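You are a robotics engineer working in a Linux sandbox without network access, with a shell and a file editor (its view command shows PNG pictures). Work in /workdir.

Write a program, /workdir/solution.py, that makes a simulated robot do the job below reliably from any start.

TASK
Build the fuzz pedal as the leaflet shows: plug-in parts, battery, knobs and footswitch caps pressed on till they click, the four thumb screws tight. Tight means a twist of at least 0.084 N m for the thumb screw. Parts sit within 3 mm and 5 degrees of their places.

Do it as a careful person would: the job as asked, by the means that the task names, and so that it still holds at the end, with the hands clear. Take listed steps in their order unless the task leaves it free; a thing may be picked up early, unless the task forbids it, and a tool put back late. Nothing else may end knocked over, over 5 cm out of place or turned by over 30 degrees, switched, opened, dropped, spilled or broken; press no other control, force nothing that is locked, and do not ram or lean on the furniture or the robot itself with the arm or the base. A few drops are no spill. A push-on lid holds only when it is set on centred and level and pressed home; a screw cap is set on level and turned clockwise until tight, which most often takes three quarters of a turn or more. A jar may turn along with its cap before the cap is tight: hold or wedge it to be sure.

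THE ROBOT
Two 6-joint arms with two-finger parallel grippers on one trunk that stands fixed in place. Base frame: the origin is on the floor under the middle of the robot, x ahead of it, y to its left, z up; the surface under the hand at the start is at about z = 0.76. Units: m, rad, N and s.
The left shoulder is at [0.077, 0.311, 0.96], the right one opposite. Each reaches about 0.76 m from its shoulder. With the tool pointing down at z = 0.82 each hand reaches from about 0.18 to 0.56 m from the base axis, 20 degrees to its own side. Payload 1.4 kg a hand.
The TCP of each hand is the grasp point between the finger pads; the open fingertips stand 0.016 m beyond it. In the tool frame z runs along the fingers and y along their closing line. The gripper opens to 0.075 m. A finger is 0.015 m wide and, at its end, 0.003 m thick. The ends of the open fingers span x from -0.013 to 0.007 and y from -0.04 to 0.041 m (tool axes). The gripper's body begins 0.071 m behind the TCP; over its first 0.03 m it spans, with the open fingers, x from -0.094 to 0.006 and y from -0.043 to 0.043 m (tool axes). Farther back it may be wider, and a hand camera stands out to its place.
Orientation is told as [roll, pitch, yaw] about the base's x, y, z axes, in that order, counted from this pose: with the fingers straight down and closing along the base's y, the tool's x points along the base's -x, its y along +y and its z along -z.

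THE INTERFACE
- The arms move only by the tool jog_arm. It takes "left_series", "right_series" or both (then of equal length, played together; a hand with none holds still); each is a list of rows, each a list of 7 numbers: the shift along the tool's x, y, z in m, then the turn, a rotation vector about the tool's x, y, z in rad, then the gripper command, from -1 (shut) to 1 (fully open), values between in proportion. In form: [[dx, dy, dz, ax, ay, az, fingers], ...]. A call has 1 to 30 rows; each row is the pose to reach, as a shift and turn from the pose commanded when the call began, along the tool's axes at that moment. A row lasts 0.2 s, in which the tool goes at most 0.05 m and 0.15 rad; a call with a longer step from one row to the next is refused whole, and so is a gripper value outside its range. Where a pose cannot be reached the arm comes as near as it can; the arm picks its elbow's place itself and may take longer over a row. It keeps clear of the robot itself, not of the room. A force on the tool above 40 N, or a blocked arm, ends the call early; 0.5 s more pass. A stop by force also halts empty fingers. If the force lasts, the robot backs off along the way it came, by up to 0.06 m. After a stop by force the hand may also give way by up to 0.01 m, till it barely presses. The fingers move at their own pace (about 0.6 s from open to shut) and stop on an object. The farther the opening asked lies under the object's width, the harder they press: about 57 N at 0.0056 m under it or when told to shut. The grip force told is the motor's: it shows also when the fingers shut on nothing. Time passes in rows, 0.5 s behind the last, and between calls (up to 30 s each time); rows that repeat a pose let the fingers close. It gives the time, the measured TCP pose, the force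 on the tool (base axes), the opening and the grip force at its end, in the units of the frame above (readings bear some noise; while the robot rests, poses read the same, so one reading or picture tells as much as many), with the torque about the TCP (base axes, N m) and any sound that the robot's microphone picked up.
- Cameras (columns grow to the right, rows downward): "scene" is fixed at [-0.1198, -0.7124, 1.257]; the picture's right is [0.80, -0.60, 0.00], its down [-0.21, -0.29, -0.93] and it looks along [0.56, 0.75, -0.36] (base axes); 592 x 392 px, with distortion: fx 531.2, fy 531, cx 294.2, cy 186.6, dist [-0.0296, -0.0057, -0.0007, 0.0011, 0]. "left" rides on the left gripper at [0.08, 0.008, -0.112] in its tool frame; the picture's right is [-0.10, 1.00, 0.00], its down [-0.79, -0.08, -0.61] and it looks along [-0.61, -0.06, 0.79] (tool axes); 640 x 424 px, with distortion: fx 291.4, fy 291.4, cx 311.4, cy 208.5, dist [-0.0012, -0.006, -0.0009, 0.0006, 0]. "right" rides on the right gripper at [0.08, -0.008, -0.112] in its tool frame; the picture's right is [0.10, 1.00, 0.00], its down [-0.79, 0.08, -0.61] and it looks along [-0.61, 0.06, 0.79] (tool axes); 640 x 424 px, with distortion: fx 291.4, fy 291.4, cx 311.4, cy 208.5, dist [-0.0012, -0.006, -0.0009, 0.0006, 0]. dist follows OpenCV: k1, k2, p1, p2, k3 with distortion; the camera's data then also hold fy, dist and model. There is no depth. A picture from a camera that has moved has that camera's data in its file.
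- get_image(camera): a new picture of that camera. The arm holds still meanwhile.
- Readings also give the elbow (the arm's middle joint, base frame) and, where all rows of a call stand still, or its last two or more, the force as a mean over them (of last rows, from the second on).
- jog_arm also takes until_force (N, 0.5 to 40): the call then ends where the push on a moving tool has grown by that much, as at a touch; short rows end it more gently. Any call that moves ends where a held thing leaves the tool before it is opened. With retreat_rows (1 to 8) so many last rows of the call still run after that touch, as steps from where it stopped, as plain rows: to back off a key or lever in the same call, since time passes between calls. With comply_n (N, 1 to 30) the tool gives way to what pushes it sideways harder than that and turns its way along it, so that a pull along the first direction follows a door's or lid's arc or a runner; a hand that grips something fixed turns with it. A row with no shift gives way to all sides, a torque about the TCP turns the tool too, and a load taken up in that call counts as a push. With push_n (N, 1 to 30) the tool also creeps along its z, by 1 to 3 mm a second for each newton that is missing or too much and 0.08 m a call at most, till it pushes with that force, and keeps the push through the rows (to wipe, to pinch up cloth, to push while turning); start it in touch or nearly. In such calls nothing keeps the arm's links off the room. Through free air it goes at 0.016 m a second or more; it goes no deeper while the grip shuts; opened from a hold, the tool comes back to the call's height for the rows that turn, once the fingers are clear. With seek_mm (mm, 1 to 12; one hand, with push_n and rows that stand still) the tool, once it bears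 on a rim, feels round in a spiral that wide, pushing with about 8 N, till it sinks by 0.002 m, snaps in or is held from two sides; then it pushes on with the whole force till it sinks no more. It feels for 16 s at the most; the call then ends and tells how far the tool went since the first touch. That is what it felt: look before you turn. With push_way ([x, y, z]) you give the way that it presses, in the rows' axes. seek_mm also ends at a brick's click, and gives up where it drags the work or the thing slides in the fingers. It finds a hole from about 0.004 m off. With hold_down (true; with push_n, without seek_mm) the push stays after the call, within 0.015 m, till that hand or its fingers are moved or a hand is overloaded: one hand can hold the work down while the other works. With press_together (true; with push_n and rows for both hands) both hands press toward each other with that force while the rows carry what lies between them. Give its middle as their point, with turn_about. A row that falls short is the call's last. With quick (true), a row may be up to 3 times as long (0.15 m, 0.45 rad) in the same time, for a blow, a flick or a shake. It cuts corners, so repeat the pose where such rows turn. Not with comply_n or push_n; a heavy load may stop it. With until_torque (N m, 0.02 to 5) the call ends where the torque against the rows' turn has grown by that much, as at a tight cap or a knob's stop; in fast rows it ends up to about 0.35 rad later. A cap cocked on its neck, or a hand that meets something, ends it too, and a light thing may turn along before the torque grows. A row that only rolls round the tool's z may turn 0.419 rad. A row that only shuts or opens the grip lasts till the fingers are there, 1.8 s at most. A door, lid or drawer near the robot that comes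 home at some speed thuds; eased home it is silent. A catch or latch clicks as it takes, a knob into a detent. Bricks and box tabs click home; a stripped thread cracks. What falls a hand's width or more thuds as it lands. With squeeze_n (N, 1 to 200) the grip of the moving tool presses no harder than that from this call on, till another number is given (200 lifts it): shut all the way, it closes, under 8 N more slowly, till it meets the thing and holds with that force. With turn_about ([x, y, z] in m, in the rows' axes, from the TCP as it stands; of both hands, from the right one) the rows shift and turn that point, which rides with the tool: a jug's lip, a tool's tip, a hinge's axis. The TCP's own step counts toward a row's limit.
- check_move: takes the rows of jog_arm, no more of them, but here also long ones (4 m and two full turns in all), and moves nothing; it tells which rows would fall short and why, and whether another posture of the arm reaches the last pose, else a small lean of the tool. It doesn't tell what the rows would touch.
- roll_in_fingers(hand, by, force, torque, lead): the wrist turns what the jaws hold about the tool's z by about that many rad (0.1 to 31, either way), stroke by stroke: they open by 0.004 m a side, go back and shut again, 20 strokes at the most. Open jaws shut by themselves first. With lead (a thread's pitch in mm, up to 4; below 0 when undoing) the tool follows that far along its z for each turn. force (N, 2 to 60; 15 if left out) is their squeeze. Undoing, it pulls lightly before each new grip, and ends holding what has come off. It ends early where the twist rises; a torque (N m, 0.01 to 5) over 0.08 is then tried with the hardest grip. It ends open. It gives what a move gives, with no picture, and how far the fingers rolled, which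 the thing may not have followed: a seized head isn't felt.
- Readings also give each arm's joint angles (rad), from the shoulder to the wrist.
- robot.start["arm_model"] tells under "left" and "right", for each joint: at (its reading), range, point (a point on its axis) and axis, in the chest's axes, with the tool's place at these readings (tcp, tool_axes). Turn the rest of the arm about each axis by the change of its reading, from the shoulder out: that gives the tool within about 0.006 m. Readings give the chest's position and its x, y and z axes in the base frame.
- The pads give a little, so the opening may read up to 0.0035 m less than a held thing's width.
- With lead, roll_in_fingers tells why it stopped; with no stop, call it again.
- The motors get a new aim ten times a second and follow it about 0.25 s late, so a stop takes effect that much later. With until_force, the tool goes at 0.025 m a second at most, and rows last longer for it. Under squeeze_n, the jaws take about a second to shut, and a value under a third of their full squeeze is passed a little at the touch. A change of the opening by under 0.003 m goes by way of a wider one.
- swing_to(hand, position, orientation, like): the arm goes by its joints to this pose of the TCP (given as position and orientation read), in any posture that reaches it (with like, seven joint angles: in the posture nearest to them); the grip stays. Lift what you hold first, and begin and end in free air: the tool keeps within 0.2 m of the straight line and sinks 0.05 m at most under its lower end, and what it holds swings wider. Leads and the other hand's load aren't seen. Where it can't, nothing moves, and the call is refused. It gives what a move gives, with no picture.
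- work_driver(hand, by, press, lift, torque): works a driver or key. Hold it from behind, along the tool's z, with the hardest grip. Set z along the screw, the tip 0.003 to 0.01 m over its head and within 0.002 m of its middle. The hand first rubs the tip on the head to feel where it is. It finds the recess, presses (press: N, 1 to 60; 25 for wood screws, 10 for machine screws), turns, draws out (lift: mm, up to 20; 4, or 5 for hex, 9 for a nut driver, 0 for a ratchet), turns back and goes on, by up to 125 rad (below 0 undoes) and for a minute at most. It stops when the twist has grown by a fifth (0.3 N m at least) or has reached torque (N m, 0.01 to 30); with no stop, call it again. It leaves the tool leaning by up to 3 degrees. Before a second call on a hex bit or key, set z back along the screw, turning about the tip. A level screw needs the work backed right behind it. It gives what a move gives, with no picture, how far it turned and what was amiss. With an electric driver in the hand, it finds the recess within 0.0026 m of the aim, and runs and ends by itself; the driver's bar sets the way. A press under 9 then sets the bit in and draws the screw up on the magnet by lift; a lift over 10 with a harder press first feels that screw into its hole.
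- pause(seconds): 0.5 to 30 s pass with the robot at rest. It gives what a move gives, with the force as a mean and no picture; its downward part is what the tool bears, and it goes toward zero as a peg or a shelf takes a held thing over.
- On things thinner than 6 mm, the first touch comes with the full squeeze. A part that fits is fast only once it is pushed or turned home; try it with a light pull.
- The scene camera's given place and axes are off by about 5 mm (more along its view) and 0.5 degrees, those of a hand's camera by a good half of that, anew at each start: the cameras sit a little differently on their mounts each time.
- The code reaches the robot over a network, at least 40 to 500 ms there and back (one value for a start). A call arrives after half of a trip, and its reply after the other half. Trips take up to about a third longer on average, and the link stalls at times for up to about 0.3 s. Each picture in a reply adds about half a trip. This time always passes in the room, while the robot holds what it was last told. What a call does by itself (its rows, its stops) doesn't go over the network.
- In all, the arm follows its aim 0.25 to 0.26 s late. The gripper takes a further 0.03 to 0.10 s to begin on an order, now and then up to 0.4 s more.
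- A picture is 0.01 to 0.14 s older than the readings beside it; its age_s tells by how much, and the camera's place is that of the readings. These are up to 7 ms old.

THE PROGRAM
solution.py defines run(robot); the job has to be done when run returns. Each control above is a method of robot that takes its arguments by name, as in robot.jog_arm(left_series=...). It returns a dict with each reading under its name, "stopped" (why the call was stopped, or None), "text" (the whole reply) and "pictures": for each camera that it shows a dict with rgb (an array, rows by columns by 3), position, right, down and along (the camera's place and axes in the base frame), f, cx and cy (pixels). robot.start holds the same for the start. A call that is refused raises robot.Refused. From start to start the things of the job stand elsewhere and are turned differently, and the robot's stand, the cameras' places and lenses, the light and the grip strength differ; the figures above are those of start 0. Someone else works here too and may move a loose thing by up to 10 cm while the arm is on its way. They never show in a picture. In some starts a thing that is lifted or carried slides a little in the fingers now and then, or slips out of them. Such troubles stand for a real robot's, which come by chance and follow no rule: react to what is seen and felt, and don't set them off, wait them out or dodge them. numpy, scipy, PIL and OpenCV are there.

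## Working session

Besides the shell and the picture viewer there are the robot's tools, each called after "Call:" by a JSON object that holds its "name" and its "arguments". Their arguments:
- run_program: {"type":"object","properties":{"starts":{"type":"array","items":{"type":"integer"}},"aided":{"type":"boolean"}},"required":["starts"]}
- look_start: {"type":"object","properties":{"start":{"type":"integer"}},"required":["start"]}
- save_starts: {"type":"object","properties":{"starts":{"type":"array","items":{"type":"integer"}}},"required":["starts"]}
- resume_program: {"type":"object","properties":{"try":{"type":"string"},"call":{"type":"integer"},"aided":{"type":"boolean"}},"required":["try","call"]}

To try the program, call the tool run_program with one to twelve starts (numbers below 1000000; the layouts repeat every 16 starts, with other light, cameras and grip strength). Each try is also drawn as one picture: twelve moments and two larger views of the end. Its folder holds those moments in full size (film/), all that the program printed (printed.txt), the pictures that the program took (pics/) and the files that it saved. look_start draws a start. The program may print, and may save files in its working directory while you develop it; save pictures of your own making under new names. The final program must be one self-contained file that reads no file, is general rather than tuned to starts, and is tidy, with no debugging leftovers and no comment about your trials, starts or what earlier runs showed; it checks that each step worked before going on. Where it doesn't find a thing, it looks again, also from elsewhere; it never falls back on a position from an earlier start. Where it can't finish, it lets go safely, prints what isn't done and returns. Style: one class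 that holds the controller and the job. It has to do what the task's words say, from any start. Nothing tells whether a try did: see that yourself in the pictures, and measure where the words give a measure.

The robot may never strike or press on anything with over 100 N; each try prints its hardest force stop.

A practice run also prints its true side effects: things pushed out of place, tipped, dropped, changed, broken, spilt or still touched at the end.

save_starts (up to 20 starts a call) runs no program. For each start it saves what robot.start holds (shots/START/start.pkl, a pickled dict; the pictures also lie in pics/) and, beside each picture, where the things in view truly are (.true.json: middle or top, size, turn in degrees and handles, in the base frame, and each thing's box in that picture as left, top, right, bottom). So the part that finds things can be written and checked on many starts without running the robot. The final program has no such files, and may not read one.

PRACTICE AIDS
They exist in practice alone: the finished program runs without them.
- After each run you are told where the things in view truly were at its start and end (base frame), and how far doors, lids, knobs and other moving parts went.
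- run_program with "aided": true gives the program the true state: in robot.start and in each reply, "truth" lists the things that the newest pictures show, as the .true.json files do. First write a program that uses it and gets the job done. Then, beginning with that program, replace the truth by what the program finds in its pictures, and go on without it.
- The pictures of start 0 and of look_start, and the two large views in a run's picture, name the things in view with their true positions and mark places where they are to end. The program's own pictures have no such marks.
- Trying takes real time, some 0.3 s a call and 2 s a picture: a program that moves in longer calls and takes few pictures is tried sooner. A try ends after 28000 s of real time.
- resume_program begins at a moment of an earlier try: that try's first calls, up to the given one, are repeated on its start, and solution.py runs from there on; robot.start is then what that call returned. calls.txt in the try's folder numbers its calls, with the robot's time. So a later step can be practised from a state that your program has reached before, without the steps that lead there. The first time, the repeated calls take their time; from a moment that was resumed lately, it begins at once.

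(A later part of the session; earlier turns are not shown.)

View /workdir/v/a.png

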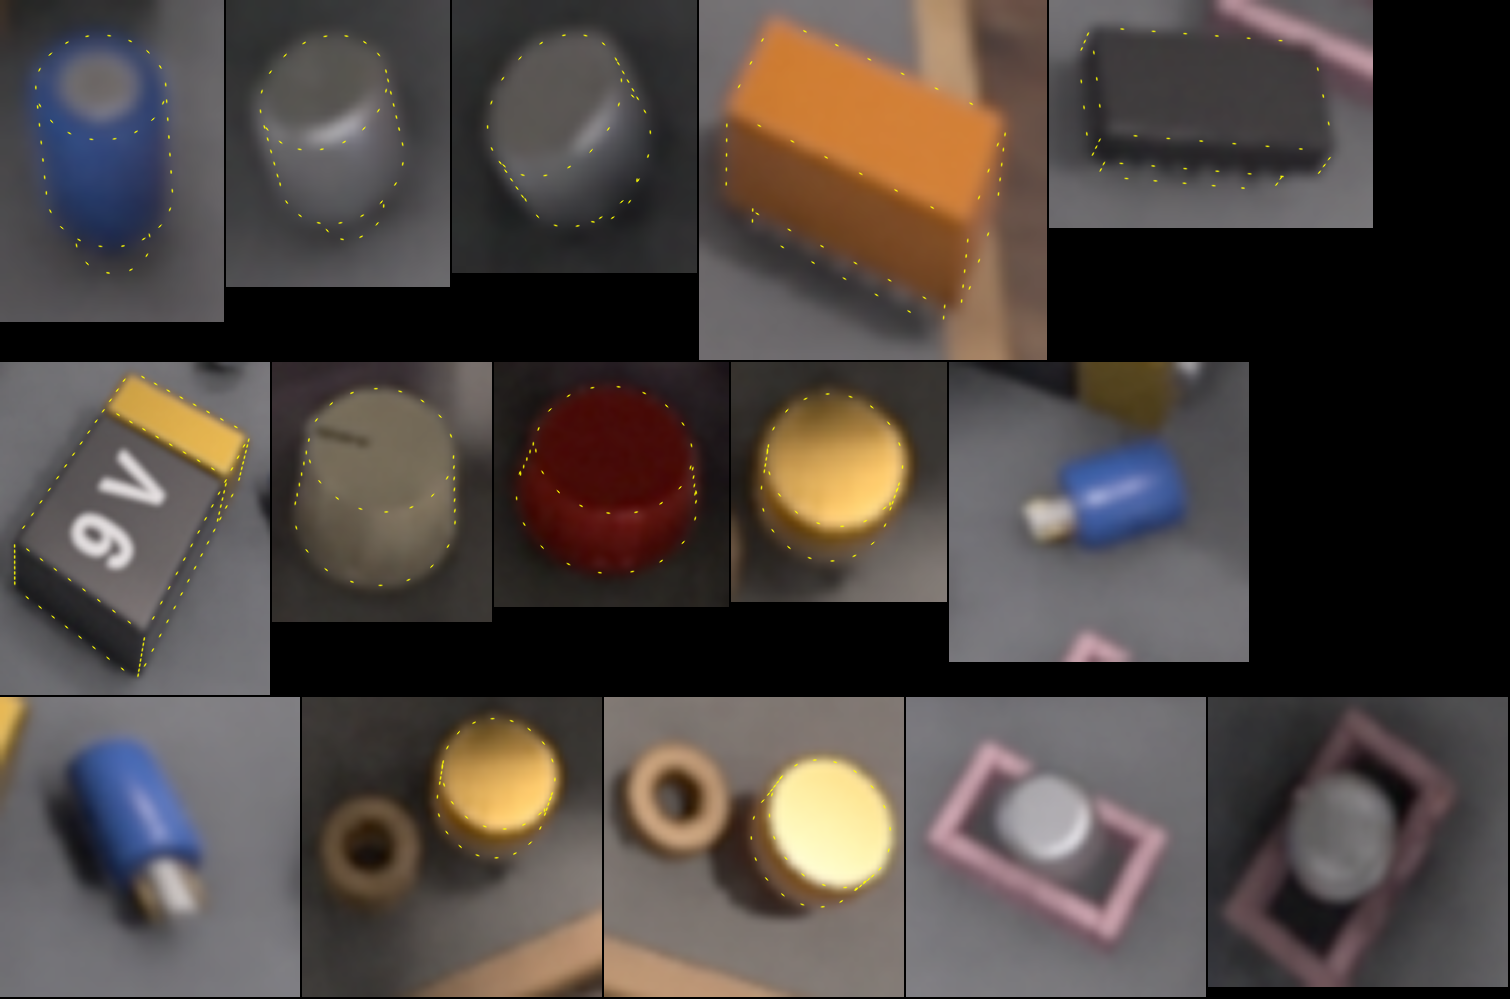

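```bash
cd /workdir/dev; cat > f3.py <<'EOF'
from shapefit import *
from orth import blend
V=load(3,1.018)
P=[]
for v in V:
    p=dict(v.src); p['position']=v.pose[:3,3]; P.append(p)
a=blend(P,0.56,0.178,0.12,0.11,0.787,res=0.0003,top=5); b=blend(P,0.56,-0.218,0.12,0.11,0.786,res=0.0003,top=5)
cv2.imwrite('../v/a.png',np.hstack([a[:800],b[:800]]))
EOF
python3 f3.py 2>/dev/null
```

```text
(no output)
```

View /workdir/v/a.png

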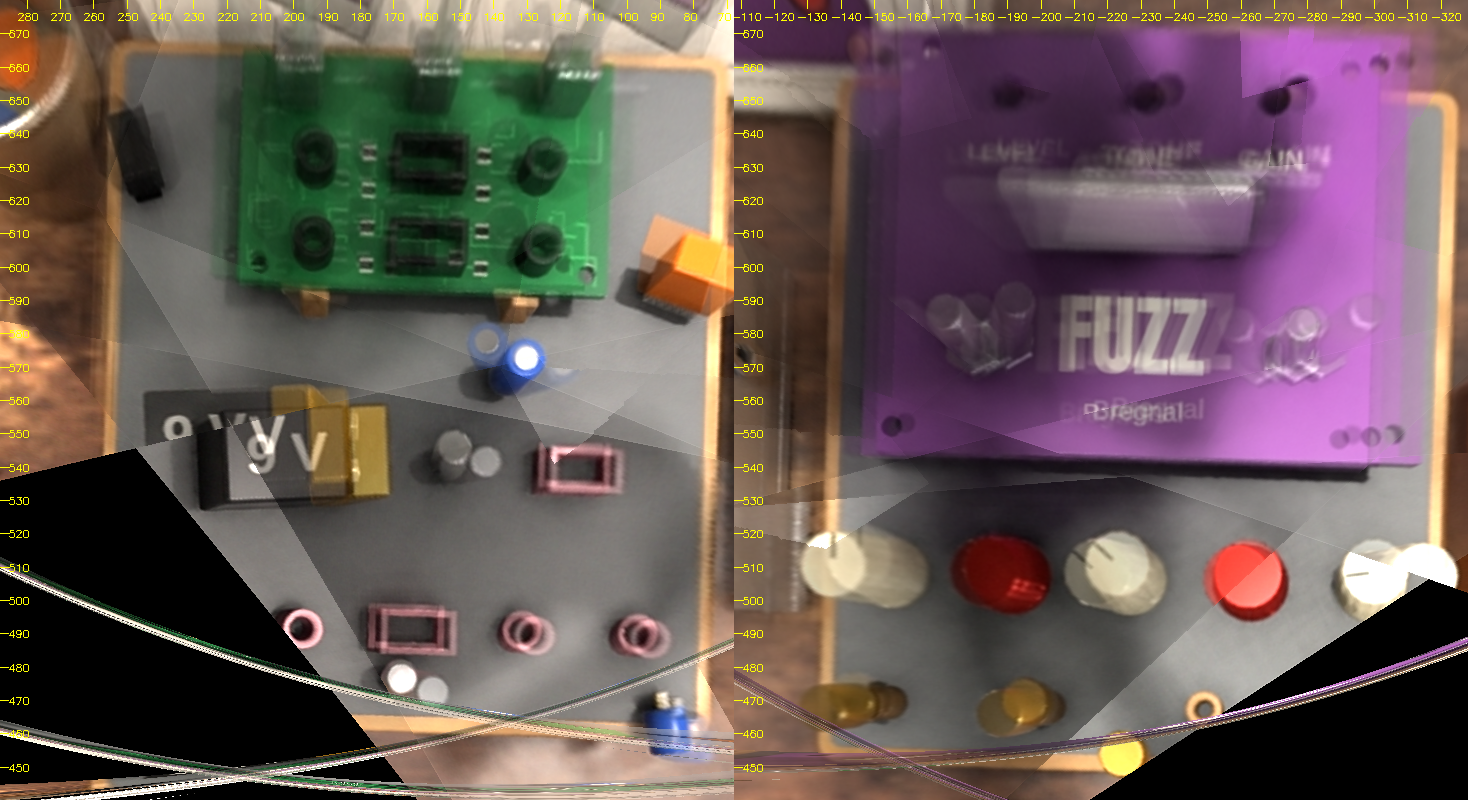

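```bash
cd /workdir; ls; ls dev src runs v | head -120; cat src/a_geom.py
```

```text
dev
pics
runs
shots
solution.py
src
start0
v
dev:
__pycache__
align.py
armfit.py
base.py
cam.py
f1.py
f2.py
f3.py
kin.py
mont.py
orth.py
sfm.py
shapefit.py
views11.pkl
views15.pkl
views3.pkl

runs:
002_start13
003_start10
004_start14
005_start11
005_start15
005_start3
006_start0
006_start3

src:
a_geom.py

v:
a.png
b.png
s0.png
sc0.png
sc1.png
import itertools
from types import SimpleNamespace as Record

import cv2
import numpy as np
from scipy.spatial import ConvexHull
from scipy.spatial.transform import Rotation

MM = 0.001
DEG = np.pi / 180
UP = np.array([0.0, 0.0, 1.0])
TOOL_DOWN = np.diag([-1.0, 1.0, -1.0])


# ---------------------------------------------------------------- geometry

def turn(vector):
    return cv2.Rodrigues(np.asarray(vector, float))[0]


def turn_of(matrix):
    return Rotation.from_matrix(matrix).as_rotvec()


def about_z(angle):
    return turn([0, 0, angle])


def unit(vector):
    return vector / (np.linalg.norm(vector, axis=-1, keepdims=True) + 1e-12)


def wrap(angle, period=2 * np.pi):
    return (angle + period / 2) % period - period / 2


def frame(position=(0, 0, 0), rotation=np.eye(3)):
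    pose = np.eye(4)
    pose[:3, :3], pose[:3, 3] = rotation, position
    return pose


def inverse(pose):
    return frame(-pose[:3, :3].T @ pose[:3, 3], pose[:3, :3].T)


def apply(pose, points):
    return np.asarray(points) @ pose[:3, :3].T + pose[:3, 3]


def nudged(pose, step):
    """The pose shifted by step[:3] and turned about its own origin by step[3:]."""
    return frame(pose[:3, 3] + step[:3], turn(step[3:]) @ pose[:3, :3])


def step_between(start, end):
    return np.r_[end[:3, 3] - start[:3, 3], turn_of(end[:3, :3] @ start[:3, :3].T)]


def yaw_of(pose):
    return np.arctan2(pose[1, 0], pose[0, 0])


def tilt_of(pose):
    return np.arccos(np.clip(pose[2, 2], -1, 1))


def carried(lever, axes=np.eye(3)):
    """How a shift and turn, given along the axes, moves a frame that rides at the lever's end."""
    x, y, z = lever
    jacobian = np.zeros((6, 6))
    jacobian[:3, :3] = jacobian[3:, 3:] = axes
    jacobian[:3, 3:] = np.array([[0, z, -y], [-z, 0, x], [y, -x, 0]]) @ axes
    return jacobian


# ---------------------------------------------------------------- shapes
# A shape is made of convex solids, which hide things, and of marks: points on its edges,
# each with its direction and, on the flank of a cylinder, the signed radius. Sizes in mm.

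def line(start, end, spacing=3.0):
    start, end = np.array(start, float), np.array(end, float)
    count = int(np.clip(np.linalg.norm(end - start) / spacing + 0.37, 2, 14))
    return [Record(marks=[[*(start + (end - start) * (k + 1) / (count + 1)), *unit(end - start), 0]
                          for k in range(count)])]


def path(*corners):
    return sum((line(a, b) for a, b in zip(corners, corners[1:])), [])


def rect(x, y, half_x, half_y, z):
    return path(*[(x + a * half_x, y + b * half_y, z)
                  for a, b in ((1, 1), (-1, 1), (-1, -1), (1, -1), (1, 1))])


def circle(x, y, radius, z):
    angles = np.linspace(0, 2 * np.pi, 10 if radius < 3.7 else 18, endpoint=False)
    return [Record(marks=[[x + radius * np.cos(a), y + radius * np.sin(a), z, -np.sin(a), np.cos(a), 0, 0]
                          for a in angles])]


def solid(corners, colour="grey"):
    return [Record(corners=np.array(corners, float), colour=colour)]


def block(x, y, half_x, half_y, low, high, colour="grey"):
    return solid(list(itertools.product((x - half_x, x + half_x), (y - half_y, y + half_y), (low, high))), colour)


def box(x, y, half_x, half_y, low, high, colour="grey", foot=True):
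    parts = block(x, y, half_x, half_y, low, high, colour) + rect(x, y, half_x, half_y, high)
    if high - low > 2.7:
        for a, b in itertools.product((x - half_x, x + half_x), (y - half_y, y + half_y)):
            parts += line((a, b, low), (a, b, high), 2.0)
    return parts + (rect(x, y, half_x, half_y, low) if foot else [])


def cylinder(x, y, radius, low, high, colour="grey", foot=True, top_radius=None):
    top_radius = top_radius or radius
    angles = np.linspace(0, 2 * np.pi, 12, endpoint=False)
    corners = [(x + r * np.cos(a), y + r * np.sin(a), z) for r, z in ((radius, low), (top_radius, high)) for a in angles]
    flanks = [[x, y, low + (high - low) * share, 0, 0, 1, side * (radius + (top_radius - radius) * share)]
              for share in np.linspace(0, 1, 5 if high - low < 7.3 else 7)[1:-1] for side in (-1, 1)]
    return (solid(corners, colour) + [Record(marks=flanks)] + circle(x, y, top_radius, high)
            + (circle(x, y, radius, low) if foot else []))


def make_shape(parts):
    marks = np.array([mark for part in parts for mark in getattr(part, "marks", [])], float).reshape(-1, 7)
    solids = [part for part in parts if hasattr(part, "corners")]
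    planes = np.zeros((len(solids), 14, 4))
    planes[:, :, 3] = -1
    for index, part in enumerate(solids):
        faces = np.unique(ConvexHull(part.corners * MM).equations.round(7) + 0.0, axis=0)[:14]
        planes[index, :len(faces)] = faces
    corners = [part.corners * MM for part in solids]
    every = np.vstack(corners)
    return Record(points=marks[:, :3] * MM, ways=marks[:, 3:6], radii=marks[:, 6] * MM, planes=planes,
                  corners=corners, colours=[part.colour for part in solids], low=every.min(0), high=every.max(0),
                  middle=(every.min(0) + every.max(0)) / 2, reach=np.linalg.norm(np.ptp(every, axis=0)) / 2)


def outline_points(shape, eye):
    """The shape's marks as seen from the eye (in the shape's frame)."""
    sight = shape.points - eye
    return shape.points + unit(np.c_[-sight[:, 1], sight[:, 0], 0 * sight[:, 0]]) * shape.radii[:, None]


def hidden_by(shape, points, eye, shrink=0.15 * MM):
    """Which of the points the shape's solids hide from the eye (all in the shape's frame)."""
    sight = eye - points
    share = np.clip(((shape.middle - points) * sight).sum(1) / (sight * sight).sum(1), 0, 1)
    near = np.linalg.norm(points + share[:, None] * sight - shape.middle, axis=1) < shape.reach
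    hidden = np.zeros(len(points), bool)
    if near.any():
        normals = shape.planes[:, :, :3].reshape(-1, 3).T.astype(np.float32)
        height = points[near].astype(np.float32) @ normals + (shape.planes[:, :, 3].ravel() + shrink).astype(np.float32)
        rate = sight[near].astype(np.float32) @ normals + np.float32(1e-9)
        cut = -height / rate
        size = (near.sum(), *shape.planes.shape[:2])
        enter = np.where(rate < 0, cut, 0).reshape(size).max(2)
        leave = np.where(rate >= 0, cut, 1).reshape(size).min(2)
        hidden[near] = (enter < leave).any(1)
    return hidden


def clearance(shape, points):
    """About how far each point (in the shape's frame) lies outside the shape."""
    heights = np.asarray(points) @ shape.planes[:, :, :3].reshape(-1, 3).T + shape.planes[:, :, 3].ravel()
    return heights.reshape(len(points), *shape.planes.shape[:2]).max(2).min(1)


# ---------------------------------------------------------------- pictures

def make_view(picture, hand):
    """A picture without lens distortion, with the camera's pose as it was read."""
    matrix = np.array([[picture["f"], 0, picture["cx"]], [0, picture.get("fy", picture["f"]), picture["cy"]], [0, 0, 1]])
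    rgb = cv2.undistort(np.ascontiguousarray(picture["rgb"]), matrix, np.array(picture.get("dist", [0.0] * 5), float))
    axes = Rotation.from_matrix(np.array([picture["right"], picture["down"], picture["along"]]).T).as_matrix()
    pose = frame(picture["position"], axes)
    return Record(hand=hand, rgb=cv2.GaussianBlur(rgb.astype(np.float32), (0, 0), 0.6), focal=np.diag(matrix)[:2],
                  centre=matrix[:2, 2], read=pose, pose=pose, size=np.array(rgb.shape[1::-1]))


def project(view, points):
    local = (np.asarray(points) - view.pose[:3, 3]) @ view.pose[:3, :3]
    return local[..., :2] / np.maximum(local[..., 2:], 1e-3) * view.focal + view.centre


def sight_line(view, pixels):
    flat = (np.asarray(pixels, float) - view.centre) / view.focal
    return unit(np.concatenate([flat, np.ones_like(flat[..., :1])], -1) @ view.pose[:3, :3].T)


def on_level(view, pixels, height):
    way = sight_line(view, pixels)
    return view.pose[:3, 3] + way * (height - view.pose[2, 3]) / np.minimum(way[..., 2:], -1e-3)


def inside(view, pixels, margin=4):
    return ((pixels > margin) & (pixels < view.size - 1 - margin)).all(-1)


def sample(image, pixels):
    """The image's values at the pixels, which come as an array of rows by columns by 2."""
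    return cv2.remap(image, np.ascontiguousarray(pixels, np.float32), None, cv2.INTER_LINEAR,
                     borderMode=cv2.BORDER_REPLICATE)


def seen_marks(view, shape, pose, blockers=(), own=True):
    """The shape's marks in sight: their index, place, pixel and the edge's normal in the picture."""
    eye = view.pose[:3, 3]
    local_eye = apply(inverse(pose), eye)
    local = outline_points(shape, local_eye)
    points = apply(pose, local)
    pixels = project(view, points)
    along = project(view, points + shape.ways @ pose[:3, :3].T * MM) - pixels
    depth = (points - eye) @ view.pose[:3, 2]
    index = np.nonzero(inside(view, pixels) & (depth > 0.02)
                       & (np.linalg.norm(along, axis=1) * depth > 0.2 * MM * view.focal[0]))[0]
    if own:
        index = index[~hidden_by(shape, local[index], local_eye)]
    for other, other_pose, margin in blockers:
        back = inverse(other_pose)
        index = index[~hidden_by(other, apply(back, points[index]), apply(back, eye), -margin)]
    return Record(index=index, points=points[index], pixels=pixels[index], normals=unit(along[index, ::-1] * [1, -1]))


def edge_profiles(view, pixels, normals, reach):
    """Strength of the colour change across each mark, in half pixels from -reach to reach."""
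    steps = np.arange(-2 * reach - 1, 2 * reach + 2) / 2
    spots = pixels[:, None] + steps[None, :, None] * normals[:, None]
    side = normals[:, None, ::-1] * [1, -1]
    colours = (sample(view.rgb, spots) + sample(view.rgb, spots + side) + sample(view.rgb, spots - side)) / 3
    change = np.linalg.norm(colours[:, 2:] - colours[:, :-2], axis=2)
    return change / np.sqrt(colours.mean(axis=(1, 2))[:, None] + 15)


def edge_peaks(profiles, floor=0.45):
    """Where the profiles peak (pixels along the normal) and how surely that is an edge."""
    before, here, after = profiles[:, :-2], profiles[:, 1:-1], profiles[:, 2:]
    peak = (here > before) & (here >= after) & (here > floor)
    fine = np.where(peak, (before - after) / np.minimum(2 * (before + after - 2 * here), -1e-6), 0)
    places = (np.arange(here.shape[1]) - (here.shape[1] - 1) / 2 + fine) / 2
    return places, np.where(peak, here / (here + 1.0), 0)


def nearest_edges(places, sureness, expected, spread):
    """For each mark the edge that best fits the expected offset: its offset and its weight."""
    merit = sureness * np.exp(-0.5 * ((places - expected[:, None]) / spread) ** 2)
    best = merit.argmax(1)
    rows = np.arange(len(best))
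    return places[rows, best], merit[rows, best]


def mark_jacobian(view, marks, origin):
    """Pixels that each mark moves along its normal per shift and turn (about origin) of its shape."""
    local = (marks.points - view.pose[:3, 3]) @ view.pose[:3, :3]
    flat = marks.normals * view.focal / local[:, 2:]
    push = np.c_[flat, -(flat * local[:, :2]).sum(1) / local[:, 2]] @ view.pose[:3, :3].T
    return np.c_[push, np.cross(marks.points - origin, push)]
```

```bash
cd /workdir; cat dev/kin.py dev/base.py dev/armfit.py dev/shapefit.py dev/f1.py; cat solution.py
```

```text
import numpy as np
from scipy.spatial.transform import Rotation as Rot
R0=np.diag([-1.,1.,-1.])
def rv(v): return Rot.from_rotvec(np.asarray(v,float)).as_matrix()
def lg(R): return Rot.from_matrix(R).as_rotvec()
def rpy2R(o): return Rot.from_euler('xyz',o).as_matrix()@R0
def R2rpy(R): return Rot.from_matrix(R@R0.T).as_euler('xyz')
def skew(a): return np.array([[0,-a[2],a[1]],[a[2],0,-a[0]],[-a[1],a[0],0]])
class Arm:
    def __init__(s,start,side):
        m=start['arm_model'][side]; idx=[0,1,3,4,5,6]
        s.idx=idx
        s.q0=np.array(m['at'])[idx]; s.rng=np.array(m['range'])[idx]
        c=np.array(start['chest position'])
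        s.pt=np.array(m['point'])[idx]+c; s.ax=np.array(m['axis'])[idx]
        s.ax/=np.linalg.norm(s.ax,axis=1)[:,None]
        s.K=[skew(a) for a in s.ax]; s.K2=[k@k for k in s.K]
        s.p=np.array(m['tcp'])+c; u,_,v=np.linalg.svd(np.array(m['tool_axes']).T); s.R=u@v
    def fk(s,q,jac=False):
        R=np.eye(3); t=np.zeros(3); A=[];P=[]
        for i in range(6):
            A.append(R@s.ax[i]); P.append(R@s.pt[i]+t)
            d=q[i]-s.q0[i]; Ri=np.eye(3)+np.sin(d)*s.K[i]+(1-np.cos(d))*s.K2[i]
            t=t+R@(s.pt[i]-Ri@s.pt[i]); R=R@Ri
        p=R@s.p+t; Rt=R@s.R
        if not jac: return p,Rt
        A=np.array(A);P=np.array(P)
        return p,Rt,np.vstack([np.cross(A,p-P).T,A.T])
    def ik(s,p,R,q=None,it=60,margin=0.03):
        q=np.array(s.q0 if q is None else q,float)
        lo=s.rng[:,0]+margin; hi=s.rng[:,1]-margin; lo[2]=0.3
        for _ in range(it):
            pp,RR,J=s.fk(q,True)
            e=np.r_[p-pp,0.2*lg(R@RR.T)]; J=J.copy(); J[3:]*=0.2
            if np.linalg.norm(e)<2e-5: break
            dq=np.linalg.solve(J.T@J+1e-5*np.eye(6),J.T@e)
            q=np.clip(q+dq*min(1,0.4/np.abs(dq).max()),lo,hi)
        return q,np.linalg.norm(e)
import numpy as np, pickle, time
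from kin import *
class Ctl:
    def __init__(s,robot,start=None):
        s.r=robot; s.last=robot.start
        st=start or robot.start
        s.arm={h:Arm(st,h) for h in('left','right')}
        s.cmd={h:s.pose(h) for h in s.arm}
        s.grip={h:1.0 for h in s.arm}
        s.log=[]
    def pose(s,h): return np.array(s.last[h+'_position']),rpy2R(s.last[h+'_orientation'])
    def q(s,h): return np.array(s.last[h+'_joint angles'])[[0,1,3,4,5,6]]
    def move(s,h,p,R=None,v=0.035,w=0.12,g=None,hold=0,**kw):
        p0,Rc=s.cmd[h]; R=Rc if R is None else R; p=np.array(p,float)
        if g is not None: s.grip[h]=g
        d=Rc.T@(p-p0); a=lg(Rc.T@R)
        n=int(max(1,np.ceil(np.linalg.norm(d)/v),np.ceil(np.linalg.norm(a)/w)))
        if n+hold>30:
            s.move(h,(p+p0)/2,Rc@rv(a/2),v,w,**kw); return s.move(h,p,R,v,w,hold=hold,**kw)
        rows=[[*(d*k/n),*(a*k/n),s.grip[h]] for k in range(1,n+1)]; rows+=[rows[-1]]*hold
        s.last=s.r.jog_arm(**{h+'_series':[[float(x) for x in r] for r in rows]},**kw)
        s.cmd[h]=(p,R)
        if s.last['stopped']: print('STOPPED',s.last['stopped']); s.cmd[h]=s.pose(h)
        return s.last
    def err(s,h,p,R):
        pm,Rm=s.pose(h); return np.round((pm-p)*1000,1),np.round(np.degrees(lg(Rm@R.T)),1)
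    def snap(s,cam,tag=''):
        r=s.r.get_image(camera=cam); s.log.append((tag,cam,r,s.last)); return r
    def save(s,name='log.pkl'): pickle.dump(s.log,open(name,'wb'))
    def tilted(s,h,p,tilt,yaw=0):
        az=np.arctan2(*(np.array(p)-s.arm[h].pt[0])[[1,0]])
        return rv([0,0,az])@rv([0,-np.radians(tilt),0])@rv([0,0,np.radians(yaw)])@R0
import sys,pickle
sys.path.insert(0,'/workdir/dev')
from kin import *
from cam import *
from scipy.optimize import least_squares
np.set_printoptions(linewidth=200,suppress=True,precision=1)
def grav(A,q):
    p,R,J=A.fk(q,True)
    # joint frames
    Rr=np.eye(3);t=np.zeros(3);P=[];Ax=[]
    for i in range(6):
        Ax.append(Rr@A.ax[i]);P.append(Rr@A.pt[i]+t)
        Ri=rv(A.ax[i]*(q[i]-A.q0[i])); t=t+Rr@(A.pt[i]-Ri@A.pt[i]); Rr=Rr@Ri
    ms=[(1,(P[1]+P[2])/2,1.4),(2,(P[2]+P[3])/2,0.9),(3,P[4],0.45),(4,P[5],0.4),(5,p+R@np.array([-0.04,0,-0.1]),0.7)]
    return np.array([sum(np.cross(c-P[j],[0,0,-9.8*m])@Ax[j] for k,c,m in ms if k>=j) for j in range(6)])
for s in (3,15,11):
    (R,P,X,ci,pi,e),views,reads=pickle.load(open(f'runs/005_start{s}/sfm.pkl','rb'))
    st=pickle.load(open(f'shots/{s}/start.pkl','rb')); arms={h:Arm(st,h) for h in('left','right')}
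    data=[]
    for (p,h),l,Ri,Pi in zip(views,reads,R,P):
        q=np.array(l[h+'_joint angles'])[[0,1,3,4,5,6]]; Rn=Rot.from_matrix(Rc(p)).as_matrix()
        _,_,J=arms[h].fk(q,True); tp=np.array(l[h+'_position'])
        Jc=J.copy(); Jc[:3]+=np.cross(J[3:].T,p['position']-tp).T
        data.append((h,q,Rn,np.array(p['position']),Ri,Pi,Jc,grav(arms[h],q)))
    for mode in (0,1):
        def res(x,show=False):
            G=rv(x[:3]);out=[]
            for h,q,Rn,Pn,Ri,Pi,Jc,g in data:
                y=x[7:25] if h=='left' else x[25:43]
                d=Jc@(y[:6]+mode*y[12:18]*g)
                Rp=rv(d[3:])@Rn@rv(y[9:12]); Pp=Pn+d[:3]+Rn@y[6:9]
                out.append(np.r_[((1+x[6])*G@(Pi-(0.55,0,0.8))+(0.55,0,0.8)+x[3:6]-Pp)*1000,lg(G@Ri@Rp.T)*200])
            out=np.array(out)
            if show: return out
            pr=np.r_[[1/0.03]*6,[1/0.003]*3,[1/0.005]*3,[1/0.02]*6]
            return np.r_[out.ravel(),x[7:25]*pr,x[25:]*pr]
        x=least_squares(res,np.zeros(43)).x; o=res(x,True)
        print(s,mode,'rms mm',o[:,:3].std(0),'mrad',o[:,3:].std(0)*5,'gauge',x[:7]*1000)
        print('  L',x[7:25]*1000); print('  R',x[25:]*1000)
    pickle.dump(x,open(f'runs/005_start{s}/gauge.pkl','wb'))
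    if s==3: print(np.c_[o[:,:3],o[:,3:]*5][:16])
import sys,pickle
sys.path[:0]=['/workdir/dev','/workdir/src']
from a_geom import *
from sfm import gripmask
np.set_printoptions(linewidth=200,suppress=True,precision=2)
def load(s,scale):
    out=[]
    for p in pickle.load(open(f'/workdir/dev/views{s}.pkl','rb')):
        v=make_view(p,p['side']); c=np.array([0.55,0,0.76]); v.pose=v.pose.copy(); v.pose[:3,3]=(v.pose[:3,3]-c)/scale+(0.55,0,0.760)
        v.mask=gripmask(p['side']); v.src=p; out.append(v)
    return out
def draw(v,items,scale=3,box=None,pad=15,gam=0.8):
    ms=[seen_marks(v,s,T,[(s2,T2,0) for s2,T2 in items if s2 is not s]) for s,T in items]
    px=np.vstack([m.pixels for m in ms]); nn=np.vstack([m.normals for m in ms])
    if box is None: box=np.r_[np.maximum(px.min(0)-pad,0),np.minimum(px.max(0)+pad,v.size)].astype(int)
    x0,y0,x1,y1=box
    im=(255*(np.clip(v.rgb[y0:y1,x0:x1,::-1],0,255)/255)**gam).astype(np.uint8); im=cv2.resize(im,None,fx=scale,fy=scale,interpolation=cv2.INTER_CUBIC)
    for p,n in zip(px,nn):
        c=(p-(x0,y0)+0.5)*scale-0.5; t=n[::-1]*[1,-1]*1.5
        cv2.line(im,tuple(((c-t)*16).astype(int)),tuple(((c+t)*16).astype(int)),(0,255,255),1,cv2.LINE_AA,4)
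    return im[::-1,::-1].copy()
def tile(ims,cols,out='/workdir/v/a.png'):
    rows=[]
    for i in range(0,len(ims),cols):
        r=ims[i:i+cols];H=max(x.shape[0] for x in r); rows.append(np.hstack([np.pad(x,((0,H-x.shape[0]),(0,2),(0,0))) for x in r]))
    W=max(r.shape[1] for r in rows); cv2.imwrite(out,np.vstack([np.pad(r,((0,2),(0,W-r.shape[1]),(0,0))) for r in rows]))
def fit(build,par,inst,fixed=(),spreads=(3,3,2,2,1.5,1,1,0.8,0.7,0.7),tilt=0.004,per_view=True,verbose=True):
    """inst: list of [views,pose]; fits shape parameters and poses"""
    keys=[k for k in par if k not in fixed]; p0=dict(par); nk=len(keys); T0=[i[1].copy() for i in inst]
    for sp in spreads:
        S=make_shape(build(**par)); dS=[make_shape(build(**{**par,k:par[k]+0.003})) for k in keys]
        n=nk+6*len(inst); H=np.zeros((n,n)); g=np.zeros(n); ws=[];rs=[]
        for ii,(views,T) in enumerate(inst):
            for v in views:
                if np.linalg.norm(v.pose[:3,3]-T[:3,3])>0.3: continue
                m=seen_marks(v,S,T)
                if len(m.index)<10: continue
                ok=v.mask[m.pixels[:,1].astype(int),m.pixels[:,0].astype(int)]>0
                if ok.sum()<10: continue
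                off,w=nearest_edges(*edge_peaks(edge_profiles(v,m.pixels,m.normals,int(3*sp+1))),np.zeros(len(ok)),sp); w=w*ok
                Jp=mark_jacobian(v,m,T[:3,3]); J=np.zeros((len(ok),n)); J[:,nk+6*ii:nk+6*ii+6]=Jp
                e=apply(inverse(T),v.pose[:3,3])
                for a,d in enumerate(dS): J[:,a]=((apply(T,outline_points(d,e)[m.index])-m.points)*Jp[:,:3]).sum(1)/0.003
                Hv=J.T@(J*w[:,None]); gv=J.T@(w*off)
                if per_view:
                    B=J.T@(Jp*w[:,None]); C=np.linalg.inv(Jp.T@(Jp*w[:,None])+np.diag([1/0.0002**2]*3+[1/0.001**2]*3)*0.25)
                    Hv-=B@C@B.T; gv-=B@C@(Jp.T@(w*off))
                H+=Hv;g+=gv; ws+=list(w[ok]); rs+=list(off[w>0.2])
            s=slice(nk+6*ii,nk+6*ii+6); pw=0.25/np.array([0.05,0.05,0.003,tilt,tilt,0.05])**2; H[s,s]+=np.diag(pw); g[s]-=pw*step_between(T0[ii],T)
        H[:nk,:nk]+=np.eye(nk)*0.2; g[:nk]-=0.2*np.array([par[k]-p0[k] for k in keys])
        dx=np.linalg.solve(H,g)
        for a,k in enumerate(keys): par[k]+=dx[a]
        for ii,i in enumerate(inst): i[1]=nudged(i[1],dx[nk+6*ii:nk+6*ii+6])
    if verbose:
        print({k:round(float(v),2) for k,v in par.items()},'w',np.mean(ws).round(2),'rms',np.std(rs).round(2))
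        for _,T in inst[:4]: print('  ',T[:3,3]*1000,turn_of(T[:3,:3])/DEG)
    return make_shape(build(**par))
from shapefit import *
V=load(15,1.015)
def board(hx,hy,holex,holey,holer,sy,sx1,sx2,sr,si,sh,rx,ry,rix,riy,rh,px,py,ph,pw,shr,shh):
    p=box(0,0,hx,hy,-1.6,0,'green',foot=False)
    for s in(-1,1):
        p+=circle(holex,s*holey,holer,0)
        for x in(sx1,sx2): p+=cylinder(x,s*sy,sr,0,sh,'black')+circle(x,s*sy,si,sh)
    for x in(sx1,sx2): p+=box(x,0,rx,ry,0,rh,'black')+rect(x,0,rix,riy,rh)
    for y in(-py,0,py): p+=box(px,y,pw,pw,0,ph)+cylinder(px,y,shr,ph,shh,foot=False)
    return p
par=dict(hx=33,hy=52,holex=-26,holey=46,holer=2.3,sy=32,sx1=1,sx2=-21,sr=5.3,si=3.4,sh=5.5,rx=6,ry=10.5,rix=4,riy=8.5,rh=5.5,px=23,py=36,ph=10,pw=5,shr=3,shh=40)
I=[[V,frame((0.55+0.0636/1.015,0.181/1.015,0.7974))]]
B=fit(board,par,I,fixed=('hy',)); a=draw(V[4],[(B,I[0][1])],3)
def panel(hx,hy,cx,cy,cr,px,py,pr,bx,bt,bl,bh,fx,fy,fr,fh,nr,nh):
    p=box(0,0,hx,hy,-2,0,'purple',foot=False)+box(bx,0,bt,bl,0,bh)
    for s in(-1,1):
        p+=circle(cx,s*cy,cr,0)+circle(-cx,s*cy,cr,0)+cylinder(fx,s*fy,fr,nh,fh,foot=False)+cylinder(fx,s*fy,nr,0,nh)
    for y in(-py,0,py): p+=circle(px,y,pr,0)
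    return p
par=dict(hx=59,hy=72.5,cx=51,cy=64.5,cr=2.6,px=41,py=36,pr=4.3,bx=1,bt=2.5,bl=28,bh=21,fx=-29,fy=43,fr=4.5,fh=16,nr=7,nh=2.5)
I=[[V,frame((0.55+0.0515/1.015,-0.219/1.015,0.799))]]
P=fit(panel,par,I,fixed=('hy',)); b=draw(V[20],[(P,I[0][1])],2)
def encl(hx,hy,H,t,cx,cy,cr,po,fl,s1,s2,sy,sr,sh,pr,ph,bx,bhx,bhy,bt,bh):
    p=rect(0,0,hx,hy,H)+rect(0,0,hx,hy,0)+block(0,0,hx,hy,0,fl)
    for s in(-1,1):
        p+=block(s*(hx-t/2),0,t/2,hy,0,H)+block(0,s*(hy-t/2),hx,t/2,0,H)
        for z in (H,fl): p+=line((s*(hx-t),-hy+po,z),(s*(hx-t),hy-po,z))+line((-hx+po,s*(hy-t),z),(hx-po,s*(hy-t),z))
        for u in(-1,1):
            p+=line((s*hx,u*hy,0),(s*hx,u*hy,H))+circle(s*cx,u*cy,cr,H)+block(s*(hx-po/2),u*(hy-po/2),po/2,po/2,0,H)
            p+=path((s*(hx-t),u*(hy-po),H),(s*(hx-po),u*(hy-po),H),(s*(hx-po),u*(hy-t),H))+line((s*(hx-po),u*(hy-po),fl),(s*(hx-po),u*(hy-po),H))
        for x in(s1,s2): p+=cylinder(x,s*sy,sr,fl,sh,'brass')
        p+=cylinder(s1,s*sy,pr,sh,ph,foot=False)
        p+=block(bx+s*(bhx-bt/2),0,bt/2,bhy,fl,bh,'black')+block(bx,s*(bhy-bt/2),bhx,bt/2,fl,bh,'black')
    p+=rect(bx,0,bhx,bhy,bh)+rect(bx,0,bhx,bhy,fl)+rect(bx,0,bhx-bt,bhy-bt,fl)
    return p
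par=dict(hx=59,hy=72.5,H=32,t=2.5,cx=51,cy=64.5,cr=2.5,po=13,fl=2.5,s1=-8,s2=46,sy=46,sr=3.2,sh=7,pr=1.6,ph=16,bx=-39,bhx=16,bhy=28,bt=2,bh=9)
I=[[V,frame((0.56,-0.0182,0.758))]]
E=fit(encl,par,I,fixed=('hy',)); tile([a,b,draw(V[28],[(E,I[0][1])],2.5),draw(V[27],[(E,I[0][1])],2.5)],2)
import sys,os
sys.path.insert(0,'/workdir/dev')
from base import *
def run(robot):
    c=Ctl(robot); S=int(os.getcwd().split('start')[-1])
    rng=np.random.default_rng(S); D=[]
    h='left' if S%2==0 else 'right'; A=c.arm[h]
    p=np.array((0.38,0.0,0.84));R=c.tilted(h,p,18)
    c.last=robot.swing_to(hand=h,position=list(p),orientation=list(R2rpy(R))); c.cmd[h]=(p,R)
    qm=lambda:A.ik(*c.pose(h),c.q(h))[0]
    def cq(q,tag,**kw):
        q0=qm(); c.move(h,*A.fk(q),**kw); D.append((tag,q.copy(),q0,qm(),c.pose(h)[0],c.q(h)))
    d=np.array([6,15,10,9,6,6])*1e-3
    if S<2:
        for j in (4,3,1,2,0):
            base=qm(); cq(base,'centre'); 
            for k in list(range(1,13))+list(range(11,-13,-1))[::1]:
                q=base.copy(); q[j]+=k*d[j]/5; cq(q,f'j{j}',hold=S)
    else:
        for k in range(70):
            q=qm(); e=rng.choice([-1,1],6)*rng.choice([0,0,1,2,4,8,16],6)*1e-3
            cq(q+e+np.sign(e)*d,'step',hold=1); D[-1]+=(e,)
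            cq(qm(),'centre')
    pickle.dump(D,open('D.pkl','wb'))
```

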